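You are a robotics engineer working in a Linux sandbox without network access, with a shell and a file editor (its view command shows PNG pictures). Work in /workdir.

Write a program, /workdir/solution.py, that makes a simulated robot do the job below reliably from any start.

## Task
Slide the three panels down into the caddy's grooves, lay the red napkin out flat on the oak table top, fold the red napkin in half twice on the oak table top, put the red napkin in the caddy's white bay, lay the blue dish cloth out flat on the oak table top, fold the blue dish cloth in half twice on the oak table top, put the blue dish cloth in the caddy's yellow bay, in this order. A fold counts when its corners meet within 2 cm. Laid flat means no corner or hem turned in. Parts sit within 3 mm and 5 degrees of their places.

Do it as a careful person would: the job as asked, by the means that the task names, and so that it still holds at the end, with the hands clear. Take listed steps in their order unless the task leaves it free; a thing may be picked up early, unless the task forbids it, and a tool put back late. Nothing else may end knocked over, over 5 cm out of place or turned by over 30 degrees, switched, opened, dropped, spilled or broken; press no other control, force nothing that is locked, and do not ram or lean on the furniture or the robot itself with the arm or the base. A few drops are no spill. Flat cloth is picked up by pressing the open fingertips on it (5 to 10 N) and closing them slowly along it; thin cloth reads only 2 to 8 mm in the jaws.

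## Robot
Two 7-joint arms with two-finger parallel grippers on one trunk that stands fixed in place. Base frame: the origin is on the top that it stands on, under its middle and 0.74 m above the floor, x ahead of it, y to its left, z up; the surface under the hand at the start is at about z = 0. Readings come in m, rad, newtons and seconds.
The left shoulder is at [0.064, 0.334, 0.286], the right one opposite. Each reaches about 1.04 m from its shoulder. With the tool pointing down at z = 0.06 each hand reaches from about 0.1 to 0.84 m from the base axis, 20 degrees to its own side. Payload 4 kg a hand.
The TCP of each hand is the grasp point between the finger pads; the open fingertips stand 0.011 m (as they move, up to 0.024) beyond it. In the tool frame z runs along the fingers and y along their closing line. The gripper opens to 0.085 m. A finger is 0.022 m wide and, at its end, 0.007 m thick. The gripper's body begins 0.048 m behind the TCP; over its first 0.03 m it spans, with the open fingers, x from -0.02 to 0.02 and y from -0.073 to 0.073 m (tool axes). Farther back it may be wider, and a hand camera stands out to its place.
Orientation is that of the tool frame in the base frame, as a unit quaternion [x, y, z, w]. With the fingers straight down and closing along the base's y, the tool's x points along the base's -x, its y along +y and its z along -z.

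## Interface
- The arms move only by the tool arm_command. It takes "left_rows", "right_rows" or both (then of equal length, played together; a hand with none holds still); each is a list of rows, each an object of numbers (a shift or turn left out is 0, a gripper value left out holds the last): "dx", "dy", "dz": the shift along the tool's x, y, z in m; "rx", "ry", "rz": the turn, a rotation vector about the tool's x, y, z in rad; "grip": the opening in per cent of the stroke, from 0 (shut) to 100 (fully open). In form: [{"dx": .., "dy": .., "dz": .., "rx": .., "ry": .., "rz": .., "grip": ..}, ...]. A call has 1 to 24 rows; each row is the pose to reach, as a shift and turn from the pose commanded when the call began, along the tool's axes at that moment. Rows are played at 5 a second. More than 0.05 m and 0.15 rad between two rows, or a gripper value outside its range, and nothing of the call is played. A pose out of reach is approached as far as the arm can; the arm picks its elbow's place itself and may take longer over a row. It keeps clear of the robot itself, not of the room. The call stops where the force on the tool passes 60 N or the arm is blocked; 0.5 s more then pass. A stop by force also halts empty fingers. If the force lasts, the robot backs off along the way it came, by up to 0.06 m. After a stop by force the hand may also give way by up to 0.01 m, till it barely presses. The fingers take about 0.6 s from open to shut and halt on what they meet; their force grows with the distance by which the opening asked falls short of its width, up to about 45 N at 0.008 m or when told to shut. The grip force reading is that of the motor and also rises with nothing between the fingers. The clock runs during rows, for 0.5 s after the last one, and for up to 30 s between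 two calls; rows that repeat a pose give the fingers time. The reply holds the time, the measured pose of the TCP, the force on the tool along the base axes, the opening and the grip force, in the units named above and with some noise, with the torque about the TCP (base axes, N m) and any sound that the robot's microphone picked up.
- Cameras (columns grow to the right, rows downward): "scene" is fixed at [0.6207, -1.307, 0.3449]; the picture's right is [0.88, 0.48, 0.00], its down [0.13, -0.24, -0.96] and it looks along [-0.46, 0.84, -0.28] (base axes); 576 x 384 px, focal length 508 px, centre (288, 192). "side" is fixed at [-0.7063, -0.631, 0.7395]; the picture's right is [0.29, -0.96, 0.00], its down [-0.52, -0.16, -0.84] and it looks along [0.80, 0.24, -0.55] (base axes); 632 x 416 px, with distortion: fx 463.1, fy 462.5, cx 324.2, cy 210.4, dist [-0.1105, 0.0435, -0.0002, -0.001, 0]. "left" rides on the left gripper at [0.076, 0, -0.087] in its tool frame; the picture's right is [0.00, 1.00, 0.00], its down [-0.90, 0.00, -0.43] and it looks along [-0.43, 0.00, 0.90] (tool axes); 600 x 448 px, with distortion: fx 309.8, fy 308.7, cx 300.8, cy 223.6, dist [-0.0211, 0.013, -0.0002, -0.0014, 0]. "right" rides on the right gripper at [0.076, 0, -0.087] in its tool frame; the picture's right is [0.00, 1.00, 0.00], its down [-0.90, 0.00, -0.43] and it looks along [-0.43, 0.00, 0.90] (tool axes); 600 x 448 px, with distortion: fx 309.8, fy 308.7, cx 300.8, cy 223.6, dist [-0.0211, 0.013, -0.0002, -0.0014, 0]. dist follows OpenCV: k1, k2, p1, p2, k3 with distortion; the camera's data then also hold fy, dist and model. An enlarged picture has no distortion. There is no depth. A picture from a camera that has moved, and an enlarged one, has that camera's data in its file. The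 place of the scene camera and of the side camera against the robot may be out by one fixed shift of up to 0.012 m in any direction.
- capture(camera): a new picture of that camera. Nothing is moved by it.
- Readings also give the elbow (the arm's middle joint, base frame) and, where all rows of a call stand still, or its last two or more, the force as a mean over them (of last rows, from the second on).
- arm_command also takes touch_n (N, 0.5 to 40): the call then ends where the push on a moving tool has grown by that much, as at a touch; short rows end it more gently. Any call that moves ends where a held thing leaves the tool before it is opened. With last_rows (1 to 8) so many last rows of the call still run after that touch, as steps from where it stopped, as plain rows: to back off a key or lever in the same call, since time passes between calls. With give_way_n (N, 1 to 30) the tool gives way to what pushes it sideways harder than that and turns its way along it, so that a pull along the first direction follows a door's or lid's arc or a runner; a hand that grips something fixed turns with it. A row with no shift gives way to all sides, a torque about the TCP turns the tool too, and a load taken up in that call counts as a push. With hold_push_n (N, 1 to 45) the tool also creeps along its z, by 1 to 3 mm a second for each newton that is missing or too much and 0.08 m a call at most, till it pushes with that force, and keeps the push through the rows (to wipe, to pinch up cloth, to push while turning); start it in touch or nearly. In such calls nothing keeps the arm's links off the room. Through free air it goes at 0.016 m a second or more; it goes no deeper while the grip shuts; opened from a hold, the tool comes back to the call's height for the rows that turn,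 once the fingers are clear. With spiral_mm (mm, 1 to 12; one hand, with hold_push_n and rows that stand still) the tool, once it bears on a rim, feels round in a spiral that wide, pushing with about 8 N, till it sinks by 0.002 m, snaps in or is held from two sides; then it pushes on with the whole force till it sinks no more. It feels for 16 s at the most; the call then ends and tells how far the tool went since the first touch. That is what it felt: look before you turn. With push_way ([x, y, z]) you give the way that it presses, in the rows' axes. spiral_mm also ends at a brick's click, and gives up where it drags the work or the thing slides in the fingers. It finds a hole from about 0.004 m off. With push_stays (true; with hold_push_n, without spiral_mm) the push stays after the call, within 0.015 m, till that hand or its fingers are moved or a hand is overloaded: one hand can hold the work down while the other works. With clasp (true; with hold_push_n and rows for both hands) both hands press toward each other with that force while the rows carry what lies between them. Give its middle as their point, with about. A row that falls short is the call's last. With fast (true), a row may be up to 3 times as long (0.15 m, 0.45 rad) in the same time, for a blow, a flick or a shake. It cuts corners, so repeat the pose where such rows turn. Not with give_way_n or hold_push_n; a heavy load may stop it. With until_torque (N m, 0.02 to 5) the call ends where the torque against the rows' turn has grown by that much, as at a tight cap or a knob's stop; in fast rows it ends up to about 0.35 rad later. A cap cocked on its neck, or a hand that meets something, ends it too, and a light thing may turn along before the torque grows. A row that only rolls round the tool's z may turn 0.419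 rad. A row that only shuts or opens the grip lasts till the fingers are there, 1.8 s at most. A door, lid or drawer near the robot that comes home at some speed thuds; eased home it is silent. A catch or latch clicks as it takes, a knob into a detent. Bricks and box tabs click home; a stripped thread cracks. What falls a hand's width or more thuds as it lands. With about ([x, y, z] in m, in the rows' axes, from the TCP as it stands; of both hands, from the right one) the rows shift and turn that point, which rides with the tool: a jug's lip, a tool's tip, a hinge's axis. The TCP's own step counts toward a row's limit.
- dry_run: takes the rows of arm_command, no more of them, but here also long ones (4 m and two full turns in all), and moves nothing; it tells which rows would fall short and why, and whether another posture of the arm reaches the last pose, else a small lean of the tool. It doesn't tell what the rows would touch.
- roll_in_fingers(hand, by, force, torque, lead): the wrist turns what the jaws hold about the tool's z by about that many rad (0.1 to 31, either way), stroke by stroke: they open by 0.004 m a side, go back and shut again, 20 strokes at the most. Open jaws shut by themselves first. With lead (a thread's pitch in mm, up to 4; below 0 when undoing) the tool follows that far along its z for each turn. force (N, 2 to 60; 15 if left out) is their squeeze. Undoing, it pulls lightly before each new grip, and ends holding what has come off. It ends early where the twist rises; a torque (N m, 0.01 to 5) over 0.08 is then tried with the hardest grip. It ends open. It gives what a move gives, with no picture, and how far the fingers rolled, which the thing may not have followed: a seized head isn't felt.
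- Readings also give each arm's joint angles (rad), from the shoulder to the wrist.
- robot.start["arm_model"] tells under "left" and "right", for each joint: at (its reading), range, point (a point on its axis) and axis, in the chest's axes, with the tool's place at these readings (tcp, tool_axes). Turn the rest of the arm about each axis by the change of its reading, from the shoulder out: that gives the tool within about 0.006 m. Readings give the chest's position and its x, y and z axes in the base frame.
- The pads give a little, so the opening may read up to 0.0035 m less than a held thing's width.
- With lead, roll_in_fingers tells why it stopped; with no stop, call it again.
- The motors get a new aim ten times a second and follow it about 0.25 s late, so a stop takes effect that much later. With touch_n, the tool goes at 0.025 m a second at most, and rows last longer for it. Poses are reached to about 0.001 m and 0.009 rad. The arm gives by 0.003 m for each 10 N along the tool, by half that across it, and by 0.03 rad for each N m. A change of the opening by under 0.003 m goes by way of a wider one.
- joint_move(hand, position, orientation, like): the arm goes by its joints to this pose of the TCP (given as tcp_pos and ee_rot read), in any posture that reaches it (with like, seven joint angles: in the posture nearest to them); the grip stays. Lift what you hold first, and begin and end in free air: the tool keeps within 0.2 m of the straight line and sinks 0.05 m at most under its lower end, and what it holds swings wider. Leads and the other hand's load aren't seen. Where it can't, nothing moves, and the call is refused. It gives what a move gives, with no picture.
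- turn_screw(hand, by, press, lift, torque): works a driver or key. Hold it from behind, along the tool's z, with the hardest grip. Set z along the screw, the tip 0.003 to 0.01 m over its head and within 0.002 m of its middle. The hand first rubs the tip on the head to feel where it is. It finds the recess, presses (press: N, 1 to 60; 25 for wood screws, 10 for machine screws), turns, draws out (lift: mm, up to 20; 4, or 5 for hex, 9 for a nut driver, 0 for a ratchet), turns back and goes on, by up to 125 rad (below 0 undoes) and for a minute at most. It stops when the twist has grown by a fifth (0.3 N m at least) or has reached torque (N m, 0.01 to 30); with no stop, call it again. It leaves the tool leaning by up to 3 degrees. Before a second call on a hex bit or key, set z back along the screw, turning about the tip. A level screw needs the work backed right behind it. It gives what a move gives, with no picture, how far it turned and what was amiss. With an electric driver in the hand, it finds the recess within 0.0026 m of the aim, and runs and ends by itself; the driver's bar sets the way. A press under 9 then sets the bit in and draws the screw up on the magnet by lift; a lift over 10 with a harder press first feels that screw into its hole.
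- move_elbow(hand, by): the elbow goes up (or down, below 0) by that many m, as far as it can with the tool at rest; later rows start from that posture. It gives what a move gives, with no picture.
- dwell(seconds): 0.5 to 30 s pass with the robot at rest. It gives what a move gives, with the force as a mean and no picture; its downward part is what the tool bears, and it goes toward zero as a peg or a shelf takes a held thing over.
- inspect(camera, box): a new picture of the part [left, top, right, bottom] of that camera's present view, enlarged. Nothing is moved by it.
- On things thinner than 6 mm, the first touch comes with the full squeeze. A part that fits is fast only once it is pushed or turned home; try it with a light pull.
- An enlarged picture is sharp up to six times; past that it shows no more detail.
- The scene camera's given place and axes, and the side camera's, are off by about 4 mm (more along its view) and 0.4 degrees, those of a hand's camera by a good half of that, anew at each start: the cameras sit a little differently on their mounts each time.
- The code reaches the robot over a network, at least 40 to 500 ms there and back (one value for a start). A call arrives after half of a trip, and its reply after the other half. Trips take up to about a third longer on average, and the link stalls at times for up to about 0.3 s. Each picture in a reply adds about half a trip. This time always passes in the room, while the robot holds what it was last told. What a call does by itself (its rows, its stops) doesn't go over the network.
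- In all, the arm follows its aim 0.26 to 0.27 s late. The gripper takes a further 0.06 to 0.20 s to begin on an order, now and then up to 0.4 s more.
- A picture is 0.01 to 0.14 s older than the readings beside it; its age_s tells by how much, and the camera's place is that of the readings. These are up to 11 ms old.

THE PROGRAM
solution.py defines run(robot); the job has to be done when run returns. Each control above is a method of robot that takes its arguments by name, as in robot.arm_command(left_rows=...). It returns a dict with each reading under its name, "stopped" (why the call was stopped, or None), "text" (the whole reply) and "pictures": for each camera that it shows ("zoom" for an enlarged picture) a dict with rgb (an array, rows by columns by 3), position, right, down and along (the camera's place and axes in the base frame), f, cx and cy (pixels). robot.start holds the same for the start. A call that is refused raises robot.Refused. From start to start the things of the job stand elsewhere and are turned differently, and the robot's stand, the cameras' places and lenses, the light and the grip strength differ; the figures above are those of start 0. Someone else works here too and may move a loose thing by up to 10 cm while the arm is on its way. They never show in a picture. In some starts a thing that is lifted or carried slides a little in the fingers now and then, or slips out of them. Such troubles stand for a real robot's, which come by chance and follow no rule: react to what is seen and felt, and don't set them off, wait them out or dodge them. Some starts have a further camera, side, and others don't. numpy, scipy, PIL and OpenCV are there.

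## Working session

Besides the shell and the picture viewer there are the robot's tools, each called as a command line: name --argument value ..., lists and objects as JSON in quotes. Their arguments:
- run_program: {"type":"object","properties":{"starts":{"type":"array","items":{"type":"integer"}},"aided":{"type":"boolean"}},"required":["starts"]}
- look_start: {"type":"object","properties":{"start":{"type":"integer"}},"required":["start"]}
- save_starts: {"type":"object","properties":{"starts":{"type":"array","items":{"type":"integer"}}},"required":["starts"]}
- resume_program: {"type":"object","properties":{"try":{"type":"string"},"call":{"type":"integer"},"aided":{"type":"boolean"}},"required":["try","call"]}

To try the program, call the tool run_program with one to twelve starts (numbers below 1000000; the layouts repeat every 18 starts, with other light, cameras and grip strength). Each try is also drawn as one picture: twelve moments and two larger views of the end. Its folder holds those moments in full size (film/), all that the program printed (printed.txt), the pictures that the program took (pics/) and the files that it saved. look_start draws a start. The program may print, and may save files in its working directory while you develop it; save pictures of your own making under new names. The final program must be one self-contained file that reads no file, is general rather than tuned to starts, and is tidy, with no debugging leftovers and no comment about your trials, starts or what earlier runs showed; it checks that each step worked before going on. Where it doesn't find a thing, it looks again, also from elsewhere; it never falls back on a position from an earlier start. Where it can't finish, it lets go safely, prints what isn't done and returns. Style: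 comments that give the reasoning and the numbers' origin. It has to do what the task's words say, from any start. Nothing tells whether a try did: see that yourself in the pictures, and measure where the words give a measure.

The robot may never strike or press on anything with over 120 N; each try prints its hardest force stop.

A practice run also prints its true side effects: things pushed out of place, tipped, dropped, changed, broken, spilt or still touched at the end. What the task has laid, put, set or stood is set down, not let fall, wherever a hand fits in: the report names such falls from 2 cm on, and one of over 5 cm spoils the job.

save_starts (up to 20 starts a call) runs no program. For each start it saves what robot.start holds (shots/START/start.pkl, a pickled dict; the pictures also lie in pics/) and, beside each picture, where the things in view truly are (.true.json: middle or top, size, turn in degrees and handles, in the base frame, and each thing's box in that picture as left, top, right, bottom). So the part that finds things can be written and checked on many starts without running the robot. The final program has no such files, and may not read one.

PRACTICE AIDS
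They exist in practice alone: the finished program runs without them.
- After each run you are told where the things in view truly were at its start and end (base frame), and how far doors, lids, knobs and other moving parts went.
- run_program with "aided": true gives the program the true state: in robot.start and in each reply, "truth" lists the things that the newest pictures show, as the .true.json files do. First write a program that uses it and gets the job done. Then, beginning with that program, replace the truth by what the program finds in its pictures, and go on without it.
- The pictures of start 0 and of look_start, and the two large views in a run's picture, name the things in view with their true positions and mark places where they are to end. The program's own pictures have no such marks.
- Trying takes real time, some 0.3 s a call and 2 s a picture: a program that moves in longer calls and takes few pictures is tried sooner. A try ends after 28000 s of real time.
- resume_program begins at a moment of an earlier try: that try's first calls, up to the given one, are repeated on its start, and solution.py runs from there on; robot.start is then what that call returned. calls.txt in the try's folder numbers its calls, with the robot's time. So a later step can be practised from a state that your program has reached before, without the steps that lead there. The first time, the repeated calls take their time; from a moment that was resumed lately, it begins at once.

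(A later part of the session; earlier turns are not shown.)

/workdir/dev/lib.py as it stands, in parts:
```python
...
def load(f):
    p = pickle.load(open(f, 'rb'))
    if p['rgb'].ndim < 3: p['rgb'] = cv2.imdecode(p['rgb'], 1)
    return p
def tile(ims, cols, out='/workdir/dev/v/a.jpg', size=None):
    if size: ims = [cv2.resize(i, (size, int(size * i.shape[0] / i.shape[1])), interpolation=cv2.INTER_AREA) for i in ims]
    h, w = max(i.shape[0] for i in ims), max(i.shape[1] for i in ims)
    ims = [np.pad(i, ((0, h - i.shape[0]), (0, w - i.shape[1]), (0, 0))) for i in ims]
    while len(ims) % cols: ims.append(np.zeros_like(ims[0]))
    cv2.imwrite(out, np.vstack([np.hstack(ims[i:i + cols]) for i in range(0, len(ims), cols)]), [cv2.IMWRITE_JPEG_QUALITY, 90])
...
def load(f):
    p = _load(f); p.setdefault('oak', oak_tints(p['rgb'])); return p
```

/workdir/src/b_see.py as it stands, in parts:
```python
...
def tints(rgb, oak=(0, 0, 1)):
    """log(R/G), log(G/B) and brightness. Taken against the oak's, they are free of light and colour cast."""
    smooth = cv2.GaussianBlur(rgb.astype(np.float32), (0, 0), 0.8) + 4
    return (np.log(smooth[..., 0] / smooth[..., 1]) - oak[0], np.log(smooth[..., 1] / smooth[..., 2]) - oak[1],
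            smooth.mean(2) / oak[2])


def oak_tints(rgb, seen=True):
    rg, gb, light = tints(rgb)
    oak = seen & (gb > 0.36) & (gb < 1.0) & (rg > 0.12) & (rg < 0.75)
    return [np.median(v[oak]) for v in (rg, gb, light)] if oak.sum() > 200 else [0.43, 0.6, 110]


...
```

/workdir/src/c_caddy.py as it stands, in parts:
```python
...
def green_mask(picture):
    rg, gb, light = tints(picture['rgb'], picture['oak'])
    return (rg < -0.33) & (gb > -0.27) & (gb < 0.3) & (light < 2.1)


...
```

```bash
cd /workdir; cat src/c_caddy.py; cat dev/hooks.py; cat dev/build.py
```

```text
# ---------------------------------------------------------------------------------------------
# Seeing the caddy and the panels. Their sizes were measured in pictures from above.
# ---------------------------------------------------------------------------------------------

RIM, FLOOR = 0.04, 0.008         # heights of the caddy's walls and of its floor
PITCH = 0.195                    # from groove to groove
POST = 0.013                     # from a groove's middle to the bay's coloured floor
BEAM = 0.1057                    # half the caddy's width
LONG, THICK, TALL = 0.196, 0.009, 0.065      # a panel; its top is level over 80 mm and slopes to 40 mm at the ends
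PANEL_CORNERS = np.array([[side * x, y, z - TALL / 2] for x, z in ((LONG / 2, 0), (LONG / 2, 0.04), (0.04, TALL))
                          for side in (-1, 1) for y in (-THICK / 2, THICK / 2)])
STAND = 0.01                     # height of the panels' feet in their stand


def green_mask(picture):
    rg, gb, light = tints(picture['rgb'], picture['oak'])
    return (rg < -0.33) & (gb > -0.27) & (gb < 0.3) & (light < 2.1)


def corrected(picture, error):
    """The picture's camera, shifted along and turned about its own axes."""
    axes = np.stack([picture[name] for name in ('right', 'down', 'along')], 1)
    right, down, along = (axes @ Rotation.from_rotvec(error[3:]).as_matrix()).T
    return {**picture, 'position': picture['position'] + axes @ error[:3], 'right': right, 'down': down, 'along': along}


def green_ends(picture, pixels, outward, reach):
    """How many pixels outward of each given one the green ends. NaN where no such edge is in reach."""
    steps = np.arange(-reach - 3, reach + 3.1, 0.5)
    uv = (pixels[:, None] + steps[:, None] * outward[:, None]).astype(np.float32)
    green, rgb = (cv2.remap(image.astype(np.float32), uv[..., 0], uv[..., 1], cv2.INTER_LINEAR, borderValue=(np.nan,) * 3)
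                  for image in (green_mask(picture), picture['rgb']))
    drops = np.stack([green[:, i - 6:i].mean(1) - green[:, i + 1:i + 7].mean(1) for i in range(6, len(steps) - 6)], 1)
    best = np.argmax(np.nan_to_num(drops) - 0.1 * np.abs(steps[6:-6]) / reach, 1)
    rows = np.arange(len(best))
    # Across the edge one colour blends into the other; the shares add up to its place within a pixel.
    blend = rgb[rows[:, None], best[:, None] + np.arange(1, 12)]
    change = blend[:, :1] - blend[:, -1:]
    share = ((blend - blend[:, -1:]) * change).sum(2) / ((change ** 2).sum(2) + 1)
    place = steps[best + 1] + 0.5 * (np.clip(share, 0, 1).sum(1) - 0.5)
    return np.where(drops[rows, best] > 0.6, place, np.nan)


class Body:
    """A green thing of known shape that stands at xy, with its length along `yaw`."""

    def __init__(self, xy, yaw):
        self.xy, self.yaw, self.match = np.array(xy, float), yaw, 0.0

    @property
    def along(self):
        return direction(self.yaw)

    def placed(self, points):
        points = np.asarray(points, float)
        level = self.xy + points[..., :1] * self.along + points[..., 1:2] * perp(self.along)
        return np.concatenate([level, points[..., 2:]], -1)

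    def solids(self):
        """The corners of each of its blocks, in the base frame."""
        return [self.placed([[x, y, z] for x in xs for y in ys for z in (0, top)]) for xs, ys, top in self.blocks]

    def height(self, xy):
        """Its height at these places, with a margin of 1.5 mm round each block."""
        x, y = (xy - self.xy) @ self.along, (xy - self.xy) @ perp(self.along)
        return np.max([top * (np.abs(x - np.mean(xs)) < np.ptp(xs) / 2 + 0.0015) * (np.abs(y - np.mean(ys)) < np.ptp(ys) / 2 + 0.0015)
                       for xs, ys, top in self.blocks], 0)

    def edge_points(self, picture, reach):
        """Points along the edges (own frame), where the picture shows them, the normals there, and the share found."""
        points, pixels, normals = [], [], []
        for a, b, inside in self.edges(picture):
            line = np.linspace(a, b, max(4, int(norm(np.subtract(a, b)) / 0.005)) + 2)[1:-1]
            uv = project(picture, self.placed(line))
            normal = perp(unit(uv[-1] - uv[0]))
            normal *= np.sign(normal @ (uv[0] - project(picture, self.placed(inside))))
            points, pixels, normals = points + list(line), pixels + list(uv), normals + [normal] * len(line)
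        points, pixels, normals = np.array(points), np.array(pixels), np.array(normals)
        shift = green_ends(picture, pixels, normals, reach)
        shown = ((pixels > 6) & (pixels < np.array(picture['rgb'].shape[1::-1]) - 7)).all(1)
        found = shown & np.isfinite(shift)
        return points[found], (pixels + shift[:, None] * normals)[found], normals[found], found.sum() / max(shown.sum(), 20)

    def fit(self, pictures, calibrate=False):
        """Moves the body till its edges lie on the pictures'. Returns the camera's error, if asked to find it."""
        error = np.zeros(6)
        for reach in (20, 8, 3):
            views = [self.edge_points(corrected(picture, error), reach) for picture in pictures]
            self.match = min(view[3] for view in views)
            if self.match < 0.1:
                break
            first = np.r_[self.xy, self.yaw, np.zeros(6 * calibrate)]
            # What the edges leave open stays as it was. The camera's mount is good to 3 mm and 0.3 degrees.
            spread = np.r_[0.03, 0.03, 0.2, [0.003] * 3, [0.005] * 3][:len(first)]

            def misfit(step):
                values = first + step * spread
                self.xy, self.yaw, error[:len(values) - 3] = values[:2], values[2], values[3:]
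                off = np.concatenate([((project(corrected(picture, error), self.placed(points)) - pixels) * normals).sum(1)
                                      for picture, (points, pixels, normals, _) in zip(pictures, views)])
                return np.r_[np.arcsinh(off / 0.5), 2 * step]      # arcsinh tames the false edges
            misfit(least_squares(misfit, np.zeros(len(first))).x)
        return error


class Caddy(Body):
    """Its length runs from the white bay to the yellow one."""

    # Blocks (x range, y range, top): the sills, the walls and the posts are green; the last is the floor.
    blocks = ([((x - POST, x + POST), (-BEAM, BEAM), FLOOR) for x in (-PITCH, 0, PITCH)]
              + [((-PITCH, PITCH), (side * 0.096, side * BEAM), RIM) for side in (-1, 1)]
              + [((x - POST, x + POST), (side * 0.085, side * BEAM), RIM) for x in (-PITCH, 0, PITCH) for side in (-1, 1)]
              + [((-PITCH, PITCH), (-BEAM, BEAM), FLOOR)])

    @classmethod
    def find(cls, picture, xy):
        view = TopView(picture, xy, 0.4, FLOOR, 0.002)
        rg, gb, light = tints(view.rgb, picture['oak'])
        bordered = cv2.dilate(opened(view.redrawn(green_mask(picture)), 1), disc(3)) > 0
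        middles = []
        for floor in ((gb < -0.27) & (gb > -0.6) & (light > 1.6), (gb > 0.35) & (rg < 0.1)):
            count, labels, stats, centres = cv2.connectedComponentsWithStats(opened(floor & view.seen, 2))
            bays = [i for i in range(1, count) if stats[i, 4] * view.scale ** 2 > 0.012 and bordered[labels == i].sum() > 50]
            if not bays:
                return None
            middles.append(view.place(centres[max(bays, key=lambda i: stats[i, 4])]))
        return cls(np.mean(middles, 0), heading(middles[1] - middles[0])) if abs(norm(middles[1] - middles[0]) - PITCH) < 0.05 else None

    def edges(self, picture):
        """The walls' outer rims against the oak, and the green sills against the bays' floors."""
        rims = [([-0.2, y, RIM], [0.2, y, RIM], [0, 0, RIM]) for y in (-BEAM, BEAM)]
        sills = [([x + side * POST, -0.065, FLOOR], [x + side * POST, 0.065, FLOOR], [x, 0, FLOOR])
                 for x, side in ((-PITCH, 1), (0, -1), (0, 1), (PITCH, -1))]
        return rims + sills

    def groove(self, index):
        return self.xy + index * PITCH * self.along

    def bay(self, colour):
        return self.groove(-0.5 if colour == 'red' else 0.5)


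class Panel(Body):
    """A panel standing on its long edge, with its foot at the given height."""

    def __init__(self, xy, yaw, foot=STAND):
        super().__init__(xy, yaw)
        self.foot, self.corners = foot, PANEL_CORNERS + [0, 0, foot + TALL / 2]
        self.blocks = [((-LONG / 2, LONG / 2), (-THICK / 2, THICK / 2), foot + TALL)]

    def edges(self, picture):
        """The upper part of the outline; the stand's rails hide the foot."""
        ring = self.corners[cv2.convexHull(project(picture, self.placed(self.corners)).astype(np.float32), returnPoints=False)[:, 0]]
        middle = self.corners.mean(0)
        return [(a, b, middle) for a, b in zip(ring, np.roll(ring, 1, 0)) if min(a[2], b[2]) > self.foot + 0.01]

    def solids(self):
        return [self.placed(self.corners)]


class Stand(Body):
    """The wooden stand: a plate with a pair of rails for each of its three slots, 46 mm apart."""

    blocks = [((-0.1, 0.1), (-0.07, 0.07), STAND)] + [((-0.075, 0.075), (y - 0.013, y + 0.013), 0.024) for y in (-0.046, 0, 0.046)]


def shadow(picture, solids):
    """The mask that convex solids cover in a picture."""
    mask = np.zeros(picture['rgb'].shape[:2], np.uint8)
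    for corners in solids:
        cv2.fillConvexPoly(mask, cv2.convexHull((16 * project(picture, corners)).astype(np.int32)), 1, shift=4)
    return mask


def other_green(picture, solids):
    """The green in a picture that the known solids do not account for."""
    return green_mask(picture) & (cv2.dilate(shadow(picture, solids), disc(3)) == 0)


def green_patches(picture, xy, solids, z):
    """Middle, length (a vector), width and area of each patch of other green near xy, taken to be at height z."""
    view = TopView(picture, xy, 0.35, z)
    patches = []
    for contour in cv2.findContours(opened(view.redrawn(other_green(picture, solids)), 2), cv2.RETR_EXTERNAL, cv2.CHAIN_APPROX_SIMPLE)[0]:
        box = view.place(cv2.boxPoints(cv2.minAreaRect(contour)))
        width, length = sorted((box[1] - box[0], box[2] - box[1]), key=norm)
        patches.append((box.mean(0), length, norm(width), cv2.contourArea(contour) * view.scale ** 2))
    return sorted(patches, key=lambda patch: -patch[3])


def fit_fallen(pictures, solids, xy, yaw):
    """Middle and axes (length, thickness, foot to top) of a panel that lies anyhow near xy.

    It takes the pose whose outline covers the most of the other green, and the least of what is
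    not green, in all pictures. Returns also the share of that green which it covers."""
    worth = [other_green(picture, solids) - 0.7 * ~green_mask(picture) for picture in pictures]
    sums = [np.pad(np.cumsum(image, 1), ((0, 0), (1, 0))).astype(np.float32) for image in worth]

    def pose(v):
        return at(xy, 0.025) + 0.01 * v[:3], Rotation.from_euler('ZYX', [yaw + 0.1 * v[3], 0.1 * v[4], 0.3 * v[5]]).as_matrix()

    def cost(v):
        middle, axes = pose(v)
        corners = middle + PANEL_CORNERS @ axes.T
        total = 0.0
        for picture, running in zip(pictures, sums):      # the sum over a convex outline, from each row's running sum
            ring = cv2.convexHull(project(picture, corners).astype(np.float32))[:, 0]
            sides, rows = np.roll(ring, -1, 0) - ring, np.arange(len(running))[:, None]
            columns = ring[:, 0] + 0.5 + (rows - ring[:, 1]) * sides[:, 0] / np.where(sides[:, 1] == 0, 1e-4, sides[:, 1])
            left, right = columns[:, sides[:, 1] < 0].max(1), columns[:, sides[:, 1] >= 0].min(1)
            ends = np.stack([left, np.maximum(left, right)], 1).clip(0, running.shape[1] - 1).astype(np.float32)
            total += np.diff(cv2.remap(running, ends, np.hstack([rows, rows]).astype(np.float32), cv2.INTER_LINEAR)).sum()
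        return 3e5 * max(0.0, -corners[:, 2].min()) - total

    def search(v, rounds):
        simplex = np.vstack([v, v + np.eye(6)])
        return minimize(cost, v, method='Nelder-Mead', options={'initial_simplex': simplex, 'maxfev': rounds, 'xatol': 0.02, 'fatol': 2})

    tries = [search(np.array([0, 0, 0.5, 0, 0, roll / 0.3]), 250) for roll in np.arange(8) * np.pi / 4]
    for _ in range(2):
        tries = [search(result.x, 350) for result in sorted(tries, key=lambda result: result.fun)[:3]]
    best = min(tries, key=lambda result: result.fun)
    return pose(best.x) + (-best.fun / max(1, sum((image > 0).sum() for image in worth)),)

import time, pickle, traceback
LOG = open('log.txt', 'w'); DEV = dict(n=0, k=0, t0=time.time(), truth=None, clock=0)
def f3(v): return np.round(np.asarray(v, float), 3).tolist()
def say(*a): print('#%d t=%.0f' % (DEV['n'], DEV['clock']), *a, file=LOG, flush=True)
def dev_call(arms, control, r):
    DEV['n'] += 1; DEV['clock'] = arms.reading['clock']
    if r.get('truth'): DEV['truth'] = r['truth']
    extra = [l for l in r['text'].splitlines() if not l.startswith(('clock', 'left_', 'right_', 'chest', 'left joints', 'right joints', 'taken', 'truth')) and 'as much as was asked' not in l and 'of its own' not in l and 'stops so far' not in l]
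    if extra: say([e[:200] for e in extra])
def state(arms, txt=''):
    say(txt, 'real=%.0f' % (time.time() - DEV['t0']), ' | '.join('%s %s w%.4f F%s j%.1f' % (h[0], f3(arms.pose(h).p), arms.width(h), np.round(arms.force(h), 1).tolist(), arms.reading[h + '_joint angles'][2]) for h in HANDS))
def keep(pic, name, raw=True):
    DEV['k'] += 1
    if raw:
        q = dict(pic); q['rgb'] = cv2.imencode('.png', pic['rgb'])[1]; q['truth'] = DEV['truth']
        pickle.dump(q, open('p%03d_%s.pkl' % (DEV['k'], name), 'wb'))
    return 'x%03d_%s.jpg' % (DEV['k'], name)
def show(pic, name, raw=False):
    cv2.imwrite(keep(pic, name, raw), pic['rgb'][:, :, ::-1])
def draw(cl, marks=(), txt=''):
    im = cl.view.rgb.copy(); px = lambda p: tuple(np.round(cl.view.pixel(p)).astype(int).tolist())
    if cl.area:
        for t in cl.tips(): cv2.putText(im, '%.1f' % t.quality, px(t.p - 0.012 * t.inward), 0, 0.4, (0, 255, 0), 1)
        q = cl.quad()
        if q is not None:
            for c, m in zip(q.corners, q.missing):
                cv2.circle(im, px(c), 2, (255, 255, 0), -1); cv2.putText(im, '%.0f' % (1000 * m), px(c + 0.03 * unit(cl.centre - c)), 0, 0.5, (255, 255, 0), 1)
            txt = ' '.join('%.0f' % (1000 * s) for s in q.sides) + ' b%.0f ' % (1000 * q.bulge) + txt
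        for p, d, w in marks:
            for sgn in (1, -1):
                f = p + sgn * d * w / 2
                cv2.line(im, px(f - 0.011 * perp(d)), px(f + 0.011 * perp(d)), (0, 255, 255), 2)
    cv2.putText(im, 'A%.0f %s' % (cl.area * 1e4, txt), (5, im.shape[0] - 10), 0, 0.7, (255, 255, 255), 2)
    cv2.imwrite(cl.name, im[:, :, ::-1])
def start_id(robot):
    T = [(0.3864, -0.5839), (0.3881, -0.4924), (0.4156, -0.6272), (0.4261, -0.46), (0.4894, -0.5042), (0.4327, -0.4873), (0.4948, -0.5669), (0.4672, -0.5176), (0.4114, -0.6301), (0.4568, -0.5859), (0.4342, -0.589), (0.4111, -0.4734), (0.4644, -0.5921), (0.4607, -0.6277), (0.4963, -0.5318), (0.4828, -0.577), (0.3738, -0.4907), (0.4478, -0.5532)]
    return int(np.argmin(np.linalg.norm(np.array(T) - robot.start['right_tcp_pos'][:2], axis=1)))
def peek(arms, P3, half, name, cam='scene'):
    pic = arms.robot.start['pictures'].get(cam)
    if cam in HANDS:
        p, R = arms.frame(cam)
        pic = dict(position=p + R @ CAMERA, right=R @ [0, 1, 0], down=R @ [-0.903, 0, -0.43], along=R @ [-0.43, 0, 0.903], f=309.8, cx=300.8, cy=223.6, rgb=np.zeros((448, 600)))
    u, v = project(pic, P3); r = pic['f'] * half / norm(np.asarray(P3) - pic['position']); H, Wd = pic['rgb'].shape[:2]
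    box = [np.clip(u - r, 0, Wd - 20), np.clip(v - 0.75 * r, 0, H - 20), np.clip(u + r, 20, Wd), np.clip(v + 0.75 * r, 20, H)]
    z = arms.picture(cam, box)
    if cam in HANDS: z = dict(rgb=z['rgb'][::-1, ::-1])
    show(z, name)
def true_panel(arms, tag, xy=None):
    arms.call('capture', camera='scene'); p, R = arms.frame('right'); p = p if xy is None else at(xy, 0.04)
    T = [t for t in DEV['truth'] or [] if t['name'] == 'caddy panel']; C = [t for t in DEV['truth'] or [] if t['name'] == 'linen caddy']
    if not T: return say(tag, 'no truth')
    t = min(T, key=lambda t: norm(np.array(t['centre']) - p)); u = direction(arms.pose('right').yaw); d = np.array(t['centre']) - p
    say('TRUE', tag, 'along %.1f across %.1f dz %.1f' % (1e3 * d[:2] @ u, 1e3 * d[:2] @ perp(u), 1e3 * d[2]), t['yaw'], t['tilt'], t['foot_top_z'], C and (C[0]['centre'][:2], C[0]['yaw']))
def dev_carry(job): pass
def dev_fallen(job, pictures, middle, axes, share, grips):
    ims = []; g = min(grips, key=lambda g: g[0]) if grips else None
    for pic in pictures:
        im = pic['rgb'].copy(); C = project(pic, middle + PANEL_CORNERS @ axes.T)
        cv2.polylines(im, [cv2.convexHull(C.astype(np.int32))], True, (255, 0, 255), 1)
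        if g is not None:
            for u in project(pic, g[2].p + gripper_points(g[2].gap)[:40] @ g[2].R.T): cv2.circle(im, tuple(u.astype(int).tolist()), 1, (0, 255, 255), -1)
        ims.append(im)
    show(dict(rgb=np.hstack(ims)), 'fallen')
    T = [t for t in DEV['truth'] or [] if t['name'] == 'caddy panel']; t = min(T, key=lambda t: norm(t['centre'] - middle), default=None)
    say('FALLEN', f3(middle), 'normal', np.round(axes[:, 1], 2), 'up', np.round(axes[:, 2], 2), 'share %.2f' % share, 'cost', g and (round(g[0], 2), round(g[1], 4), g[3], g[4]), 'true', t and (t['centre'], t['tilt']))
"""build.py [exp.py | final | dev] : writes solution.py"""
import sys, glob, re
mode = sys.argv[1] if len(sys.argv) > 1 else 'dev'
src = '\n\n'.join(open(f).read().rstrip('\n') + '\n' for f in sorted(glob.glob('/workdir/src/*.py')))
if mode == 'final':
    src = ''.join(l for l in src.splitlines(True) if '#DEV' not in l)
else:
    src += open('/workdir/dev/hooks.py').read()
    if mode != 'dev': src += open(mode).read()
    src += '''
_run = run
def run(robot):
    try: _run(robot)
    except Exception: say(traceback.format_exc()); print('EXC', traceback.format_exc().splitlines()[-1])
    say('END real=%.0f' % (time.time() - DEV['t0']))
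'''
out = sys.argv[2] if len(sys.argv) > 2 else '/workdir/solution.py'
open(out, 'w').write(src); compile(src, 'solution', 'exec')
print(len(src.splitlines()), 'lines')
```

```bash
cd /workdir; cat dev/exp10.py; cat dev/exp13.py; cat dev/lib.py dev/grid.py dev/mock.py dev/pl.sh
```

```text
def safely(job, f, *args):
    try: return f(*args)
    except Trouble as t:
        say('TROUBLE', t); state(job.arms)
        a = job.arms; held = [h for h in HANDS if EMPTY < a.width(h) < 0.02]
        try:
            if held:
                c = np.mean([a.pose(h).p for h in held], 0)
                a.move({h: a.pose(h).but(z=min(a.pose(h).p[2], 0.04), shift=(WORK - c[:2]) * (c[2] > 0.1) * [1.3, 0]) for h in held}); job.let_go(held)
        except Trouble as t: say('TROUBLE2', t)

def report(cl, tag):
    q = cl.quad() if cl.area else None
    say('RESULT', tag, 'A%.0f' % (cl.area * 1e4), None if q is None else ' '.join('%.0f' % (1000 * g) for g in q.missing))

class Job(ClothJob):
    flip = False; rel = 'plain'
    def pinch(self, poses, press=7, anchor=None, n=5):
        self.touch_down(poses); a = self.arms; q = a.poses(); state(a, 'down gap %.3f' % next(iter(poses.values())).gap)
        ways = {h: [q[h].but(shift=(anchor or {}).get(h, 0 * X) * p.gap / 2 * (1 - f), rise=finger_length(p.gap * f) - finger_length(p.gap), gap=p.gap * f)
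                    for f in [1] + list(np.linspace(1, 0, n + 1)) + [0]] for h, p in poses.items()}
        a.move(ways, hold_push_n=press); state(a, 'pinched')
        return [h for h in poses if a.width(h) > EMPTY]
    def lifting_rows(self, grips, way):
        middle, half = (grips['left'].p + grips['right'].p)[:2] / 2, (grips['left'].p - grips['right'].p)[:2] / 2
        turn = wrap(np.pi / 2 - heading(half)); drag = -way if self.flip else way
        start, count = WORK - drag * 0.18 * X, int(max(9 + 4 * self.flip, abs(turn) / 0.1 + 4)); ways = {}; twist = 0
        for hand, grip in grips.items():
            ranges = np.array([yaw_range(hand, Pose(at(WORK + (x, 0.12 * SIDE[hand]), 0), 0)) for x in (-0.18, 0.18)])
            want = grip.yaw + turn - self.flip * way * SIDE[hand] * np.pi / 2
            yaw = np.clip(want, ranges[:, 0].max(), ranges[:, 1].min()); twist += abs(yaw - want); ways[hand] = []
            for i in range(1, count + 1):
                done = max(0, (i - 3) / (count - 3))
                xy = middle + (start - middle) * i / count + SIDE[hand] * 0.96 * turned(half, turn * done)
                ways[hand].append(Pose(at(xy, TIP + 0.32 * min(1, i / 8)), grip.yaw + (yaw - grip.yaw) * done))
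        return ways, abs(turn), twist
    def opening(self, hand, pin, d, yaw, steps):
        """pin: centre of the inner fingertip; steps: (gap, height of the outer finger)"""
        out = []
        for gap, h in steps:
            th = h / (gap + 0.007); r = gap / 2 + 0.0035
            out.append(fingertips(pin - r * d, (r + 0.0035) * th, yaw, th * d, gap))
        return out
    def press_through(self, ways, press):
        a = self.arms; self.touch_down({h: w[0] for h, w in ways.items()})
        dz = {h: a.pose(h).p[2] - w[0].p[2] for h, w in ways.items()}
        a.move({h: [p.but(rise=dz[h]) for p in [w[0]] + w + [w[-1]] * 2] for h, w in ways.items()}, hold_push_n=press); state(a, 'pressed')
        a.move({h: [a.pose(h).but(rise=0.01), a.pose(h).but(z=0.08)] for h in ways}, step=0.03)
    def spread(self, cloth, noise=0.0):
        plan = next(filter(None, (self.plan_lift(cloth, a, b) for a, b in self.corner_pairs(cloth, noise)[:4])), None)
        if plan is None: return False
        _, grips, ways, way = plan; a = self.arms
        if self.flip: way = -way
        draw(cloth, [(g.p[:2], perp(direction(g.yaw)), g.gap) for g in grips.values()], 'flip' * self.flip + self.rel)
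        if len(self.reach_and_pinch(grips)) < 2: raise Trouble('a pinch missed')
        a.move(ways, step=0.048)
        taut = a.move({h: ways[h][-1].but(xy=(ways[h][-1].p[0], WORK[1] + SIDE[h] * 0.17)) for h in HANDS}, step=0.004, touch_n=2)
        state(a, 'taut')
        if not taut: raise Trouble('slipped')
        now = a.poses(); half = (now['left'].p[1] - now['right'].p[1]) / 2 - 0.003
        F = lambda h, x, y, z, gap=None, lean=UPRIGHT: fingertips(WORK + (way * x, SIDE[h] * (half + y)), z, now[h].yaw, lean, gap)
        both = lambda f, **kw: a.move({h: f(h) for h in HANDS}, **kw)
        both(lambda h: [F(h, -0.18, 0, 0.285), F(h, 0.075, 0, 0.025), F(h, 0.105, 0, 0.02), F(h, 0.115, 0, 0.007)], step=0.03)
        self.let_go_at = [a.pose(h).p[:2] for h in HANDS]; self.way = way
        out = {h: unit([way, SIDE[h]]) for h in HANDS}
        if self.rel == 'plain': self.let_go(HANDS, 0.03)
        if self.rel == 'wipe':
            both(lambda h: F(h, 0.115, 0, -0.012), step=0.004, touch_n=2); q = {h: a.pose(h).but(rise=0.0015) for h in HANDS}
            both(lambda h: [q[h]] + [q[h].but(gap=0.012)] * 2 + [q[h].but(shift=0.052 * out[h]), q[h].but(shift=0.06 * out[h], rise=0.012)], step=0.007)
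            both(lambda h: a.pose(h).but(z=CRUISE))
        if self.rel == 'zed':
            q = a.poses(); pin = {h: q[h].p[:2] - 0.028 * out[h] for h in HANDS}
            W = {h: self.opening(h, pin[h], -out[h], now[h].yaw, [(0.012 + 0.0055 * i, 0.001) for i in range(9)]) for h in HANDS}
            both(lambda h: [q[h].but(gap=0.012)] * 3 + [q[h].but(rise=0.004), W[h][0].but(rise=0.009), W[h][0].but(rise=0.006)], step=0.008)
            both(lambda h: W[h][0].but(rise=-0.012), step=0.004, touch_n=2); dz = {h: a.pose(h).p[2] - W[h][0].p[2] for h in HANDS}
            both(lambda h: [p.but(rise=dz[h]) for p in [W[h][0]] + W[h] + [W[h][-1]] * 2], hold_push_n=5)
            both(lambda h: a.pose(h).but(z=CRUISE))
        return True
    def iron(self, c, d, m, mode):
        a = self.arms
        if mode == 'P':
            s = min(2 * m + 0.026, 0.086); steps = [(g, 0.002) for g in np.linspace(0.012, s - 0.006, int((s - 0.018) / 0.006) + 1)] + [(s - 0.006, 0.0)]
        elif mode == 'F':
            so = max(1.7 * m, m + 0.006); s = max(2 * m + 0.008, so + 0.012); travel = so - max(2 * m - so, 0.002)
            steps = [(g, 0.0008) for g in np.linspace(s - so, min(s - so + travel + 0.003, 0.083), int(travel / 0.005) + 2)]
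        else:
            so = m + 0.012; s = min(so + 0.04, 0.09); steps = [(g, 0.0005) for g in np.linspace(s - so, min(s - so + m, 0.083), int(m / 0.004) + 2)]
        pin = c + (s + 0.0035) * d; plans = []
        for hand in HANDS:
            for yaw in yaws_for(hand, pin, d):
                way = self.opening(hand, pin, d, yaw, steps)
                if all(reachable(hand, p) for p in way): plans.append((abs(yaw - a.pose(hand).yaw) + 10 * norm(a.pose(hand).p[:2] - pin) - 10 * SIDE[hand] * (pin[1] - WORK[1]), hand, way))
        if not plans: raise Trouble('no iron plan')
        _, hand, way = min(plans, key=lambda x: x[0]); other = OTHER[hand]
        first = way[0].but(shift=-0.03 * d * (mode == 'F'), z=0.06)
        a.travel({hand: first, other: PARKED[other].but(yaw=np.clip(a.pose(other).yaw, 1.0, 5.2))})
        if mode == 'F':
            a.move({hand: [way[0].but(shift=-(m + 0.012) * d, rise=0.011), way[0].but(rise=0.007)]}, step=0.012)
            a.move({hand: way[0].but(rise=-0.012)}, step=0.004, touch_n=2); dz = a.pose(hand).p[2] - way[0].p[2]
            a.move({hand: [p.but(rise=dz) for p in [way[0]] + way + [way[-1]] * 2]}, hold_push_n=5); state(a, 'pressed')
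            a.move({hand: [a.pose(hand).but(rise=0.01), a.pose(hand).but(z=0.08)]}, step=0.03)
        else: self.press_through({hand: way}, 5)
    def fold2(self, cloth, how):
        a = self.arms; q = cloth.quad(); u, length, breadth = q.axis(X); out = perp(u); way = X
        near = np.abs((cloth.outline - q.centre) @ u) < 0.02; across = (cloth.outline[near] - q.centre) @ out
        edge = {'left': q.centre + np.median(across[across > 0]) * out, 'right': q.centre + np.median(across[across < 0]) * out}
        outs = {'left': out, 'right': -out}; turn = wrap(heading(way) - heading(u))
        yaw_along = lambda h, xy, lean: [y for y in yaws_for(h, xy, u, lean) if direction(y) @ outs[h] < 0][0]
        spot = {'right': edge['right'] + 0.02 * out}; splay = {'left': 0.13, 'right': 0.13}
        yaw = {'right': yaw_along('right', spot['right'], -0.13 * out)}; park = PARKED['right'].but(z=CRUISE, yaw=yaw['right'])
        if how in ('scoop', 'drag'):
            gap = 0.046; mid = edge['left'] + (0.006 - gap / 2) * out; yaw['left'] = min(yaws_for('left', mid, out), key=lambda y: abs(y - np.pi))
            draw(cloth, [(mid, out, gap), (spot['right'], u, 0.05)], how)
            a.travel({'left': fingertips(mid, 0.05, yaw['left'], gap=gap), 'right': park})
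            self.pinch({'left': fingertips(mid, 0, yaw['left'], gap=gap)}, 7, {'left': -out * (1 if how == 'scoop' else -1)}, 8)
            spot['left'] = a.pose('left').p[:2]; splay = {'left': 0.3, 'right': 0.3}
            if how == 'scoop': spot['left'] = spot['left'] + 0.0 * out
            a.move({'left': [fingertips(spot['left'], 0.006, yaw['left']), fingertips(spot['left'], 0.008, yaw['left'], splay['left'] * out)]})
            g = fingertips(spot['right'], 0, yaw['right'], -splay['right'] * out, 0.05); say('room', clearance({'left': a.pose('left'), 'right': g}))
            a.move({'right': [g.but(shift=-0.05 * out, z=CRUISE), g.but(shift=-0.01 * out, rise=0.03)]})
            self.pinch({'right': g.but(rise=0.003)}, 7)
        else:
            inset = 0.018
            if how == 'notch':
                p0 = edge['left'] - 0.028 * out; y0 = yaw_along('left', p0, UPRIGHT); g = fingertips(p0, 0, y0, gap=0.05)
                a.travel({'left': g.but(z=0.06), 'right': park}); self.touch_down({'left': g}); p = a.pose('left')
                a.move({'left': [p, p.but(shift=-0.024 * out), p.but(shift=-0.024 * out)]}, step=0.006, hold_push_n=4); a.move({'left': a.pose('left').but(z=0.07)})
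                peek(a, at(edge['left'] - 0.02 * out, 0), 0.05, 'znotch', 'left')
                inset = 0.017
            spot['left'] = edge['left'] - inset * out; yaw['left'] = yaw_along('left', spot['left'], 0.13 * out)
            draw(cloth, [(spot[h], u, 0.05) for h in HANDS], how)
            grips = {h: fingertips(spot[h], 0, yaw[h], splay[h] * outs[h], 0.05) for h in HANDS}
            a.travel({h: g.but(z=0.07) for h, g in grips.items()}); self.pinch(grips, 3 if how == 'low' else 7, None, 8)
        top = length / 2 + 0.025; lifts, lays = {}, {}; c = (spot['left'] + spot['right']) / 2; half = norm(spot['left'] - spot['right']) / 2
        for h in HANDS:
            level = SIDE[h] * Y; start = WORK - 0.13 * way + half * level; y = yaw[h] + turn
            lifts[h] = [fingertips(spot[h], top, yaw[h], splay[h] * outs[h]), fingertips(start, top, y, splay[h] * level)]
            lays[h] = [fingertips(start + x * way, z, y, splay[h] * level + lean * way) for x, z, lean in ((0.01, top - 0.03, 0), (0.14, 0.019, 0.5), (0.17, 0.013, 0.5))]
        a.move(lifts, step=0.03); state(a, 'lifted')
        peek(a, (a.pose('left').p + a.pose('right').p) / 2 - [0, 0, 0.09], 0.16, 'zhang')
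        a.move(lays, step=0.02)
        a.move({h: [lays[h][-1].but(gap=0.013), lays[h][-1].but(gap=0.021), lays[h][-1].but(shift=0.035 * way, rise=0.03),
                    lays[h][-1].but(shift=0.035 * way, z=CRUISE)] for h in HANDS}, step=0.02)
    def transfer(self, cl, how):
        a = self.arms; h = 'right'; q = cl.quad(); u, l, b = q.axis(X); gap = 0.046
        mid = q.centre + (l / 2 + 0.006 - gap / 2) * u; y = min(yaws_for(h, mid, u), key=lambda y: abs(y - np.pi)); draw(cl, [(mid, u, gap)], how)
        a.travel({h: fingertips(mid, 0.05, y, gap=gap), 'left': PARKED['left']})
        self.pinch({h: fingertips(mid, 0, y, gap=gap)}, 7, {h: -u * (how == 'anchor')}, 8)
        F = lambda xy, z, lean=UPRIGHT: fingertips(xy, z, y, lean); spot = a.pose(h).p[:2]; end = WORK + 0.045 * u; hang = 0.115; s = end - hang * u
        a.move({h: [F(spot, hang + 0.08), F(s + 0.1 * Y, hang + 0.08), F(s, hang + 0.08)]}, step=0.03); peek(a, a.pose(h).p - [0, 0, 0.09], 0.13, 'z' + how)
        lean = 0.4 * u; L = F(end, 0.016, lean)
        a.move({h: [F(s, hang + 0.005), F(end - 0.015 * u, 0.02, lean), L]}, step=0.02)
        a.move({h: [L.but(gap=0.015), L.but(gap=0.028), L.but(gap=0.028), L.but(shift=0.025 * u, rise=0.025), L.but(shift=0.025 * u, z=CRUISE, lean=UPRIGHT)]}, step=0.02)

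def panel_pictures(a, k):
    T = {t['name']: t for t in a.robot.start.get('truth', [])}
    for i, (xy, hgt, yaw) in enumerate([((0.17, -0.66), 0.6, np.pi / 2), ((0.2, -0.55), 0.47, np.pi / 2), ((0.08, -0.8), 0.33, np.pi / 2), ((0.08, -0.8), 0.33, 1.5 * np.pi - 0.55), ((0.2, -0.55), 0.47, 1.5 * np.pi)]):
        try: show(look_down(a, 'right', np.array(xy), hgt, yaw), 'pan%d' % i, True)
        except Trouble as t: say('TROUBLE', i, t)

def corners(a, cl, q, bad, tag):
    for i in bad: peek(a, at(q.corners[i] + 0.025 * q.inward[i], 0.003), 0.05, 'zc%d%s' % (i, tag), 'right')

def run(robot):
    a = Arms(robot); k = start_id(robot); colour = 'red' if k % 4 != 3 else 'blue'; job = Job(a, colour)
    panel_pictures(a, k)
    WORK[0] = 0.41
    if colour == 'blue': WORK[1] = -0.04
    for i in range(4):
        cl = job.look(np.array([0.37, 0.25] if colour == 'red' else [0.35, -0.8]), 'first')
        if not cl.area: break
        safely(job, job.drag_out, cl)
        if job.let_go_at: break
    cl = job.look(WORK, 'it'); n = k
    for cycle in range(2):
        job.flip = False; job.rel = 'zed' if k % 3 else 'plain'; best = 0; stuck = 0
        for i in range(7):
            if cl.area > 0.064 and cl.quad() is not None: break
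            stuck = stuck + 1 if cl.area < best + 0.004 else 0; best = max(best, cl.area)
            if stuck >= 2 or safely(job, job.spread, cl, 0.03 * i) is False: safely(job, job.drag_out, cl); stuck = best = 0
            cl = job.look(WORK, 'it'); report(cl, job.rel)
        job.flip = True; job.rel = ('wipe', 'plain', 'wipe')[(k + cycle) % 3]
        safely(job, job.spread, cl); cl = job.look(WORK, 'flip'); report(cl, 'flip' + job.rel)
        for mode in ('PZ', 'FZ')[(k // 2 + cycle) % 2]:
            q = cl.quad()
            if q is None: break
            bad = [i for i in range(4) if q.missing[i] > 0.008]
            if not bad: break
            corners(a, cl, q, bad, 'pre' + mode)
            for i in bad: safely(job, job.iron, q.corners[i], q.inward[i], q.missing[i], mode)
            cl = job.look(WORK, 'iron' + mode); report(cl, 'iron' + mode)
    if cl.quad() is None or cl.area < 0.06: return
    safely(job, job.fold, cl, -Y, WORK); cl = job.look(WORK, 'fold1')
    if cl.quad() is None: return
    how = ('scoop', 'notch', 'low', 'scoop', 'drag', 'notch')[k % 6]
    safely(job, job.fold2, cl, how); cl = job.look(WORK, 'fold2' + how)
    if cl.quad() is None or cl.area > 0.025: return
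    safely(job, job.transfer, cl, 'anchor'); cl = job.look(WORK, 'moved')

def run(robot):
    a = Arms(robot); job = PanelJob(a); k = start_id(robot); rng = np.random.default_rng(k + SEED); left = [2]
    take = job.take
    def take2(panel, lean):
        take(panel, lean)
        if left[0] and panel.foot > 0 and rng.random() < 0.75:
            left[0] -= 1; index = min({-1, 0, 1} - job.filled, key=lambda i: job.caddy.groove(i)[0]); yaw = np.pi / 2 + wrap(job.caddy.yaw, np.pi)
            p = a.pose('right'); up = p.but(z=CRUISE); over = Pose(at(job.caddy.groove(index), CRUISE), yaw, -lean * direction(yaw)); f = rng.random() * 1.0 + 0.15
            way = [p.toward(up, 0.5 + rng.random() / 2)] if f < 0 else [up, up.toward(over, min(f, 1))] + [over.but(z=0.13)] * int(f > 1)
            say('DROP f=%.2f' % f); a.move({'right': way + [way[-1].but(gap=0.02)] * 3}); raise Trouble('dropped')
    job.take = take2
    try: job.run()
    except GiveUp as g: print('GIVEUP', g)
    print('filled', len(job.filled))
SEED = 100
import glob, pickle, os, sys
src = '\n\n'.join(open(f).read() for f in sorted(glob.glob('/workdir/src/*.py')))
exec(compile(src, 'src', 'exec'))
_cwd = os.getcwd(); os.chdir('/tmp'); exec(open('/workdir/dev/hooks.py').read()); os.chdir(_cwd)
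def load(f):
    p = pickle.load(open(f, 'rb'))
    if p['rgb'].ndim < 3: p['rgb'] = cv2.imdecode(p['rgb'], 1)
    return p
def tile(ims, cols, out='/workdir/dev/v/a.jpg', size=None):
    if size: ims = [cv2.resize(i, (size, int(size * i.shape[0] / i.shape[1])), interpolation=cv2.INTER_AREA) for i in ims]
    h, w = max(i.shape[0] for i in ims), max(i.shape[1] for i in ims)
    ims = [np.pad(i, ((0, h - i.shape[0]), (0, w - i.shape[1]), (0, 0))) for i in ims]
    while len(ims) % cols: ims.append(np.zeros_like(ims[0]))
    cv2.imwrite(out, np.vstack([np.hstack(ims[i:i + cols]) for i in range(0, len(ims), cols)]), [cv2.IMWRITE_JPEG_QUALITY, 90])
_load = load
def load(f):
    p = _load(f); p.setdefault('oak', oak_tints(p['rgb'])); return p
"""grid.py out size run glob starts... : one row per start"""
import sys,glob,cv2,numpy as np,os
out,sz,run,pat=sys.argv[1],int(sys.argv[2]),sys.argv[3],sys.argv[4]
rows=[]
for s in sys.argv[5:]:
    fs=sorted(f for p in pat.split(',') for f in glob.glob(f'/workdir/runs/{run}_start{s}/{p}'))
    r=[]
    for f in fs:
        im=cv2.imread(f); im=cv2.resize(im,(int(sz*im.shape[1]/im.shape[0]),sz),interpolation=cv2.INTER_AREA)
        cv2.putText(im,s+':'+os.path.basename(f)[1:-4],(2,12),0,0.42,(0,255,255),1); r.append(im)
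    if r: rows.append(np.hstack(r))
w=max(r.shape[1] for r in rows)
cv2.imwrite(out,np.vstack([np.pad(r,((0,0),(0,w-r.shape[1]),(0,0))) for r in rows]),[cv2.IMWRITE_JPEG_QUALITY,90])
"""kinematic stand-in for the robot: mock.py start picfile... (pictures are handed out in turn for look_down)"""
import sys, os, pickle, numpy as np, cv2, importlib.util
from scipy.spatial.transform import Rotation as Rot
class Refused(Exception): pass
class Robot:
    Refused = Refused
    def __init__(s, k, pics):
        s.start = pickle.load(open(f'/workdir/shots/{k}/start.pkl', 'rb')); s.r = dict(s.start); s.pics = pics; s.i = 0
    def arm_command(s, touch_n=None, hold_push_n=None, **kw):
        if touch_n and s.r["left_tcp_pos"][2] > 0.2 and "left_rows" in kw: return dict(s.r, stopped="as much as was asked", text="")
        stopped = None; r = dict(s.r); n = 0
        for h, y0, sg in (('left', .33, 1), ('right', -.33, -1)):
            rows = kw.get(h + '_rows')
            if not rows: continue
            assert 1 <= len(rows) <= 24; n = len(rows)
            p0 = np.array(r[h + '_tcp_pos']); R0 = Rot.from_quat(r[h + '_ee_rot']); lp, lR = p0, R0
            for row in rows:
                p = p0 + R0.apply([row.get(k, 0) for k in ('dx', 'dy', 'dz')]); R = R0 * Rot.from_rotvec([row.get(k, 0) for k in ('rx', 'ry', 'rz')])
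                if np.linalg.norm(p - lp) > 0.05 or (lR.inv() * R).magnitude() > 0.15: raise Refused('step %s %s' % (np.linalg.norm(p - lp), (lR.inv() * R).magnitude()))
                if p[2] < 0.024 and touch_n: p[2] = 0.025; stopped = 'as much as was asked'
                M = R.as_matrix(); w = p - 0.3095 * M[:, 2]; d = np.linalg.norm(w - [0.06, y0, 0.286])
                if not 0.25 < d < 0.725: print('REACH', h, p.round(3), round(d, 3))
                if p[2] < 0.021: print('LOW', h, p.round(3))
                w0 = lp - 0.3095 * lR.as_matrix()[:, 2]
                dy = -(lR.inv() * R).as_rotvec()[2] - (np.arctan2(w[1] - y0, w[0] - .06) - np.arctan2(w0[1] - y0, w0[0] - .06))
                j = list(r[h + '_joint angles']); j[6] -= sg * dy; r[h + '_joint angles'] = j
                if abs(j[6]) > 3.12: print('J7', h, p.round(3), round(j[6], 2))
                if 'grip' in row: r[h + '_gripper_width'] = max(0.002, row['grip'] * 0.00085)
                lp, lR = p, R
            r[h + '_tcp_pos'] = lp.tolist(); r[h + '_ee_rot'] = lR.as_quat().tolist()
        r['clock'] += n / 5 + 0.8; r['stopped'] = stopped; r['text'] = ''; s.r = r
        return r
    def capture(s, camera): return dict(pictures={camera: s.start['pictures'][camera]}, text='', stopped=None)
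    def inspect(s, camera, box):
        f = s.pics[min(s.i, len(s.pics) - 1)]
        if box == [122, 0, 478, 266]: s.i += 1
        p = pickle.load(open(f, 'rb'))
        if p['rgb'].ndim < 3: p['rgb'] = cv2.imdecode(p['rgb'], 1)
        return dict(pictures=dict(zoom=p), text='', stopped=None)
os.makedirs('/tmp/mock', exist_ok=True); pics = [os.path.abspath(f) for f in sys.argv[2:]]; os.chdir('/tmp/mock'); os.system('rm -f *')
spec = importlib.util.spec_from_file_location('sol', '/workdir/solution.py'); m = importlib.util.module_from_spec(spec); spec.loader.exec_module(m)
m.run(Robot(int(sys.argv[1]), pics)); print(open('log.txt').read()[-3500:])
#!/bin/bash
# pl.sh run start [lines]: compact panel log
grep -v 'grip force\|slide \|drawn\|TRUE seat\|dropped' runs/$1_start$2/log.txt | sed 's/real=[0-9]*//; s/l \[0.3[78][0-9]*, 0.3[78][0-9]*, 0.[23][0-9]*\][^|]*|//; s/np.float64//g; s/np\.//g; s/; the commanded pose.*//; s/approached as far as the arm can//; s/(1 is at the shoulder)//; s/^#[0-9]* t=//' | cut -c1-190 | awk '/survey/{printf "%s; ",$0; next}{print}' | sed 's/survey //g' | head -${3:-40}
```

```bash
cd /workdir; ls runs/018_start10/ | head -40; cat > dev/t19.py <<'E'
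exec(open('/workdir/dev/lib.py').read())
import json
f0 = sorted(glob.glob('runs/018_start10/p*look*.pkl'))[0]
p0 = load(f0); oak = oak_tints(p0['rgb']); print('oak', oak)
ims = []
for n in ('020', '033'):
    rgb = cv2.imread('runs/018_start10/pics/%s_right.png' % n)[:, :, ::-1]
    print(n, oak_tints(rgb))
    rg, gb, light = tints(rgb, oak)
    g0 = (rg < -0.33) & (gb > -0.27) & (gb < 0.3)
    print(np.percentile(light[g0], [5, 25, 50, 75, 95]), np.percentile(rg[g0], [5, 50, 95]), np.percentile(gb[g0], [5, 50, 95]))
    m = green_mask(dict(rgb=rgb, oak=oak))
    ims += [rgb[:, :, ::-1].copy(), np.dstack([g0 * 255, m * 255, m * 255]).astype(np.uint8)]
tile(ims, 2)
E
python3 dev/t19.py
```

```text
calls.txt
film
film.png
log.txt
p001_look.pkl
p002_look.pkl
p003_look.pkl
p004_look.pkl
p005_look.pkl
p006_look.pkl
p007_look.pkl
p008_look.pkl
p009_look.pkl
p010_look.pkl
p011_look.pkl
p012_look.pkl
p013_look.pkl
p014_look.pkl
p016_look.pkl
p017_look.pkl
p018_look.pkl
p019_look.pkl
p020_look.pkl
p021_look.pkl
p022_look.pkl
p024_look.pkl
p025_look.pkl
p026_look.pkl
p027_look.pkl
p028_look.pkl
p030_look.pkl
p031_look.pkl
p032_look.pkl
p033_look.pkl
p035_look.pkl
p036_look.pkl
p037_look.pkl
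p038_look.pkl
p039_look.pkl
p041_look.pkl
oak [np.float32(0.42805362), np.float32(0.548909), np.float32(81.243126)]
020 [np.float32(0.33249253), np.float32(0.47386214), np.float32(109.42489)]
[0.62348458 0.82303521 1.02251673 1.32721907 2.22651756] [-0.62051928 -0.54835123 -0.41647382] [-0.206861   -0.03376186  0.07082066]
033 [np.float32(0.32103613), np.float32(0.46806598), np.float32(100.76008)]
[0.56602252 0.75435296 0.93649626 1.25957581 2.07883602] [-0.62283011 -0.54928043 -0.41517977] [-0.20728987 -0.02530888  0.08724189]
```

View /workdir/dev/v/a.jpg

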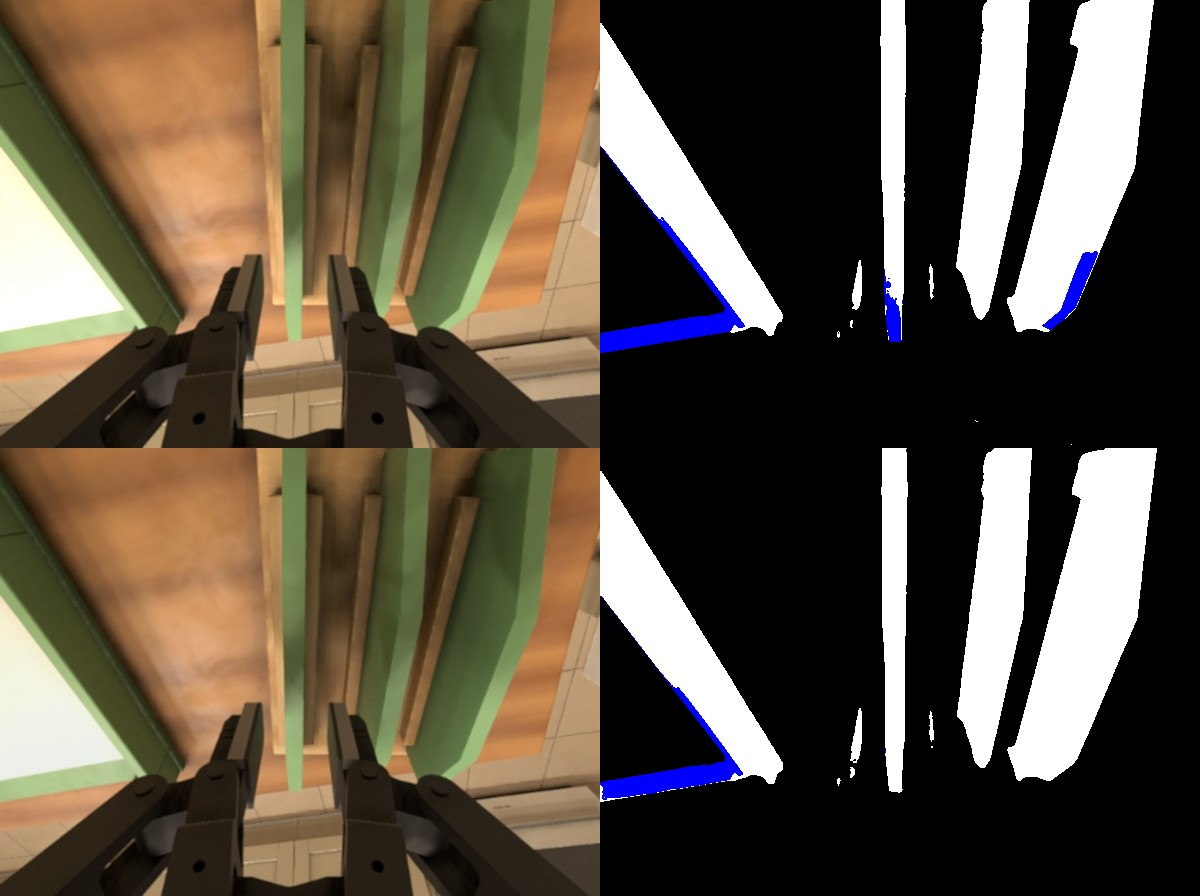

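```bash
cd /workdir; cat runs/018_start10/pics/020_right.json | head -c 900; echo; grep -n "TROUBLE\|survey" runs/018_start10/log.txt | head -20; sed -n 15,24p runs/018_start10/calls.txt | cut -c1-200; ls runs/018_start10/pics | head -30
```

```text
{"position": [0.1683, -0.7973, 0.1903], "right": [-0.2154, -0.9765, -0.0018], "down": [-0.836, 0.1835, 0.517], "along": [-0.5046, 0.1129, -0.856], "f": 309.8, "cx": 300.8, "cy": 223.6, "fy": 308.7, "dist": [-0.0211, 0.013, -0.0002, -0.0014, 0], "model": "radial", "age_s": 0.044}
1:#13 t=26 survey [0.2, -0.8] 3 []
2:#16 t=32 TROUBLE the panel is not where it was
4:#23 t=46 survey [0.088, -0.778] 3 []
5:#27 t=55 TROUBLE the fingers met something
9:#35 t=71 survey [0.088, -0.779] 3 []
18:#68 t=129 TROUBLE dropped
20:#75 t=139 survey [0.175, -0.583] 1 [11.0, 2.0]
23:#95 t=193 survey [0.42, -0.12] 2 []
32:#126 t=249 TROUBLE dropped
34:#133 t=260 survey [0.191, -0.742] 0 [107.9]
39:#147 t=294 TROUBLE the grip missed the panel
41:#154 t=306 survey [0.16, -0.822] 0 [107.5]
43:#169 t=338 survey [0.259, -0.823] 0 [102.5]
47:#183 t=370 TROUBLE arm_command refused: row 1 steps farther than a row can; nothing moved
49:#190 t=381 survey [0.392, -0.52] 0 [62.3, 24.2]
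51:#205 t=412 survey [0.333, -0.579] 0 [77.1, 11.7]
56:#233 t=482 survey [0.42, -0.12] 1 []
64:#263 t=529 survey [0.187, -0.546] 1 []
65:#267 t=537 TROUBLE the panel is not where it was
67:#274 t=548 survey [0.387, -0.542] 1 []
15 32.0 s arm_command
16 32.1 s capture
17 37.6 s arm_command
18 40.4 s arm_command
19 41.2 s arm_command
20 41.3 s inspect
21 44.7 s arm_command
22 45.5 s arm_command
23 45.6 s inspect
24 50.4 s arm_command
000_left.json
000_left.png
000_right.json
000_right.png
000_scene.json
000_scene.png
000_side.json
000_side.png
005_zoom.json
005_zoom.png
009_zoom.json
009_zoom.png
013_zoom.json
013_zoom.png
016_zoom.json
016_zoom.png
020_right.json
020_right.png
025_zoom.json
025_zoom.png
029_zoom.json
029_zoom.png
033_right.json
033_right.png
039_zoom.json
039_zoom.png
044_zoom.json
044_zoom.png
048_right.json
048_right.png
```

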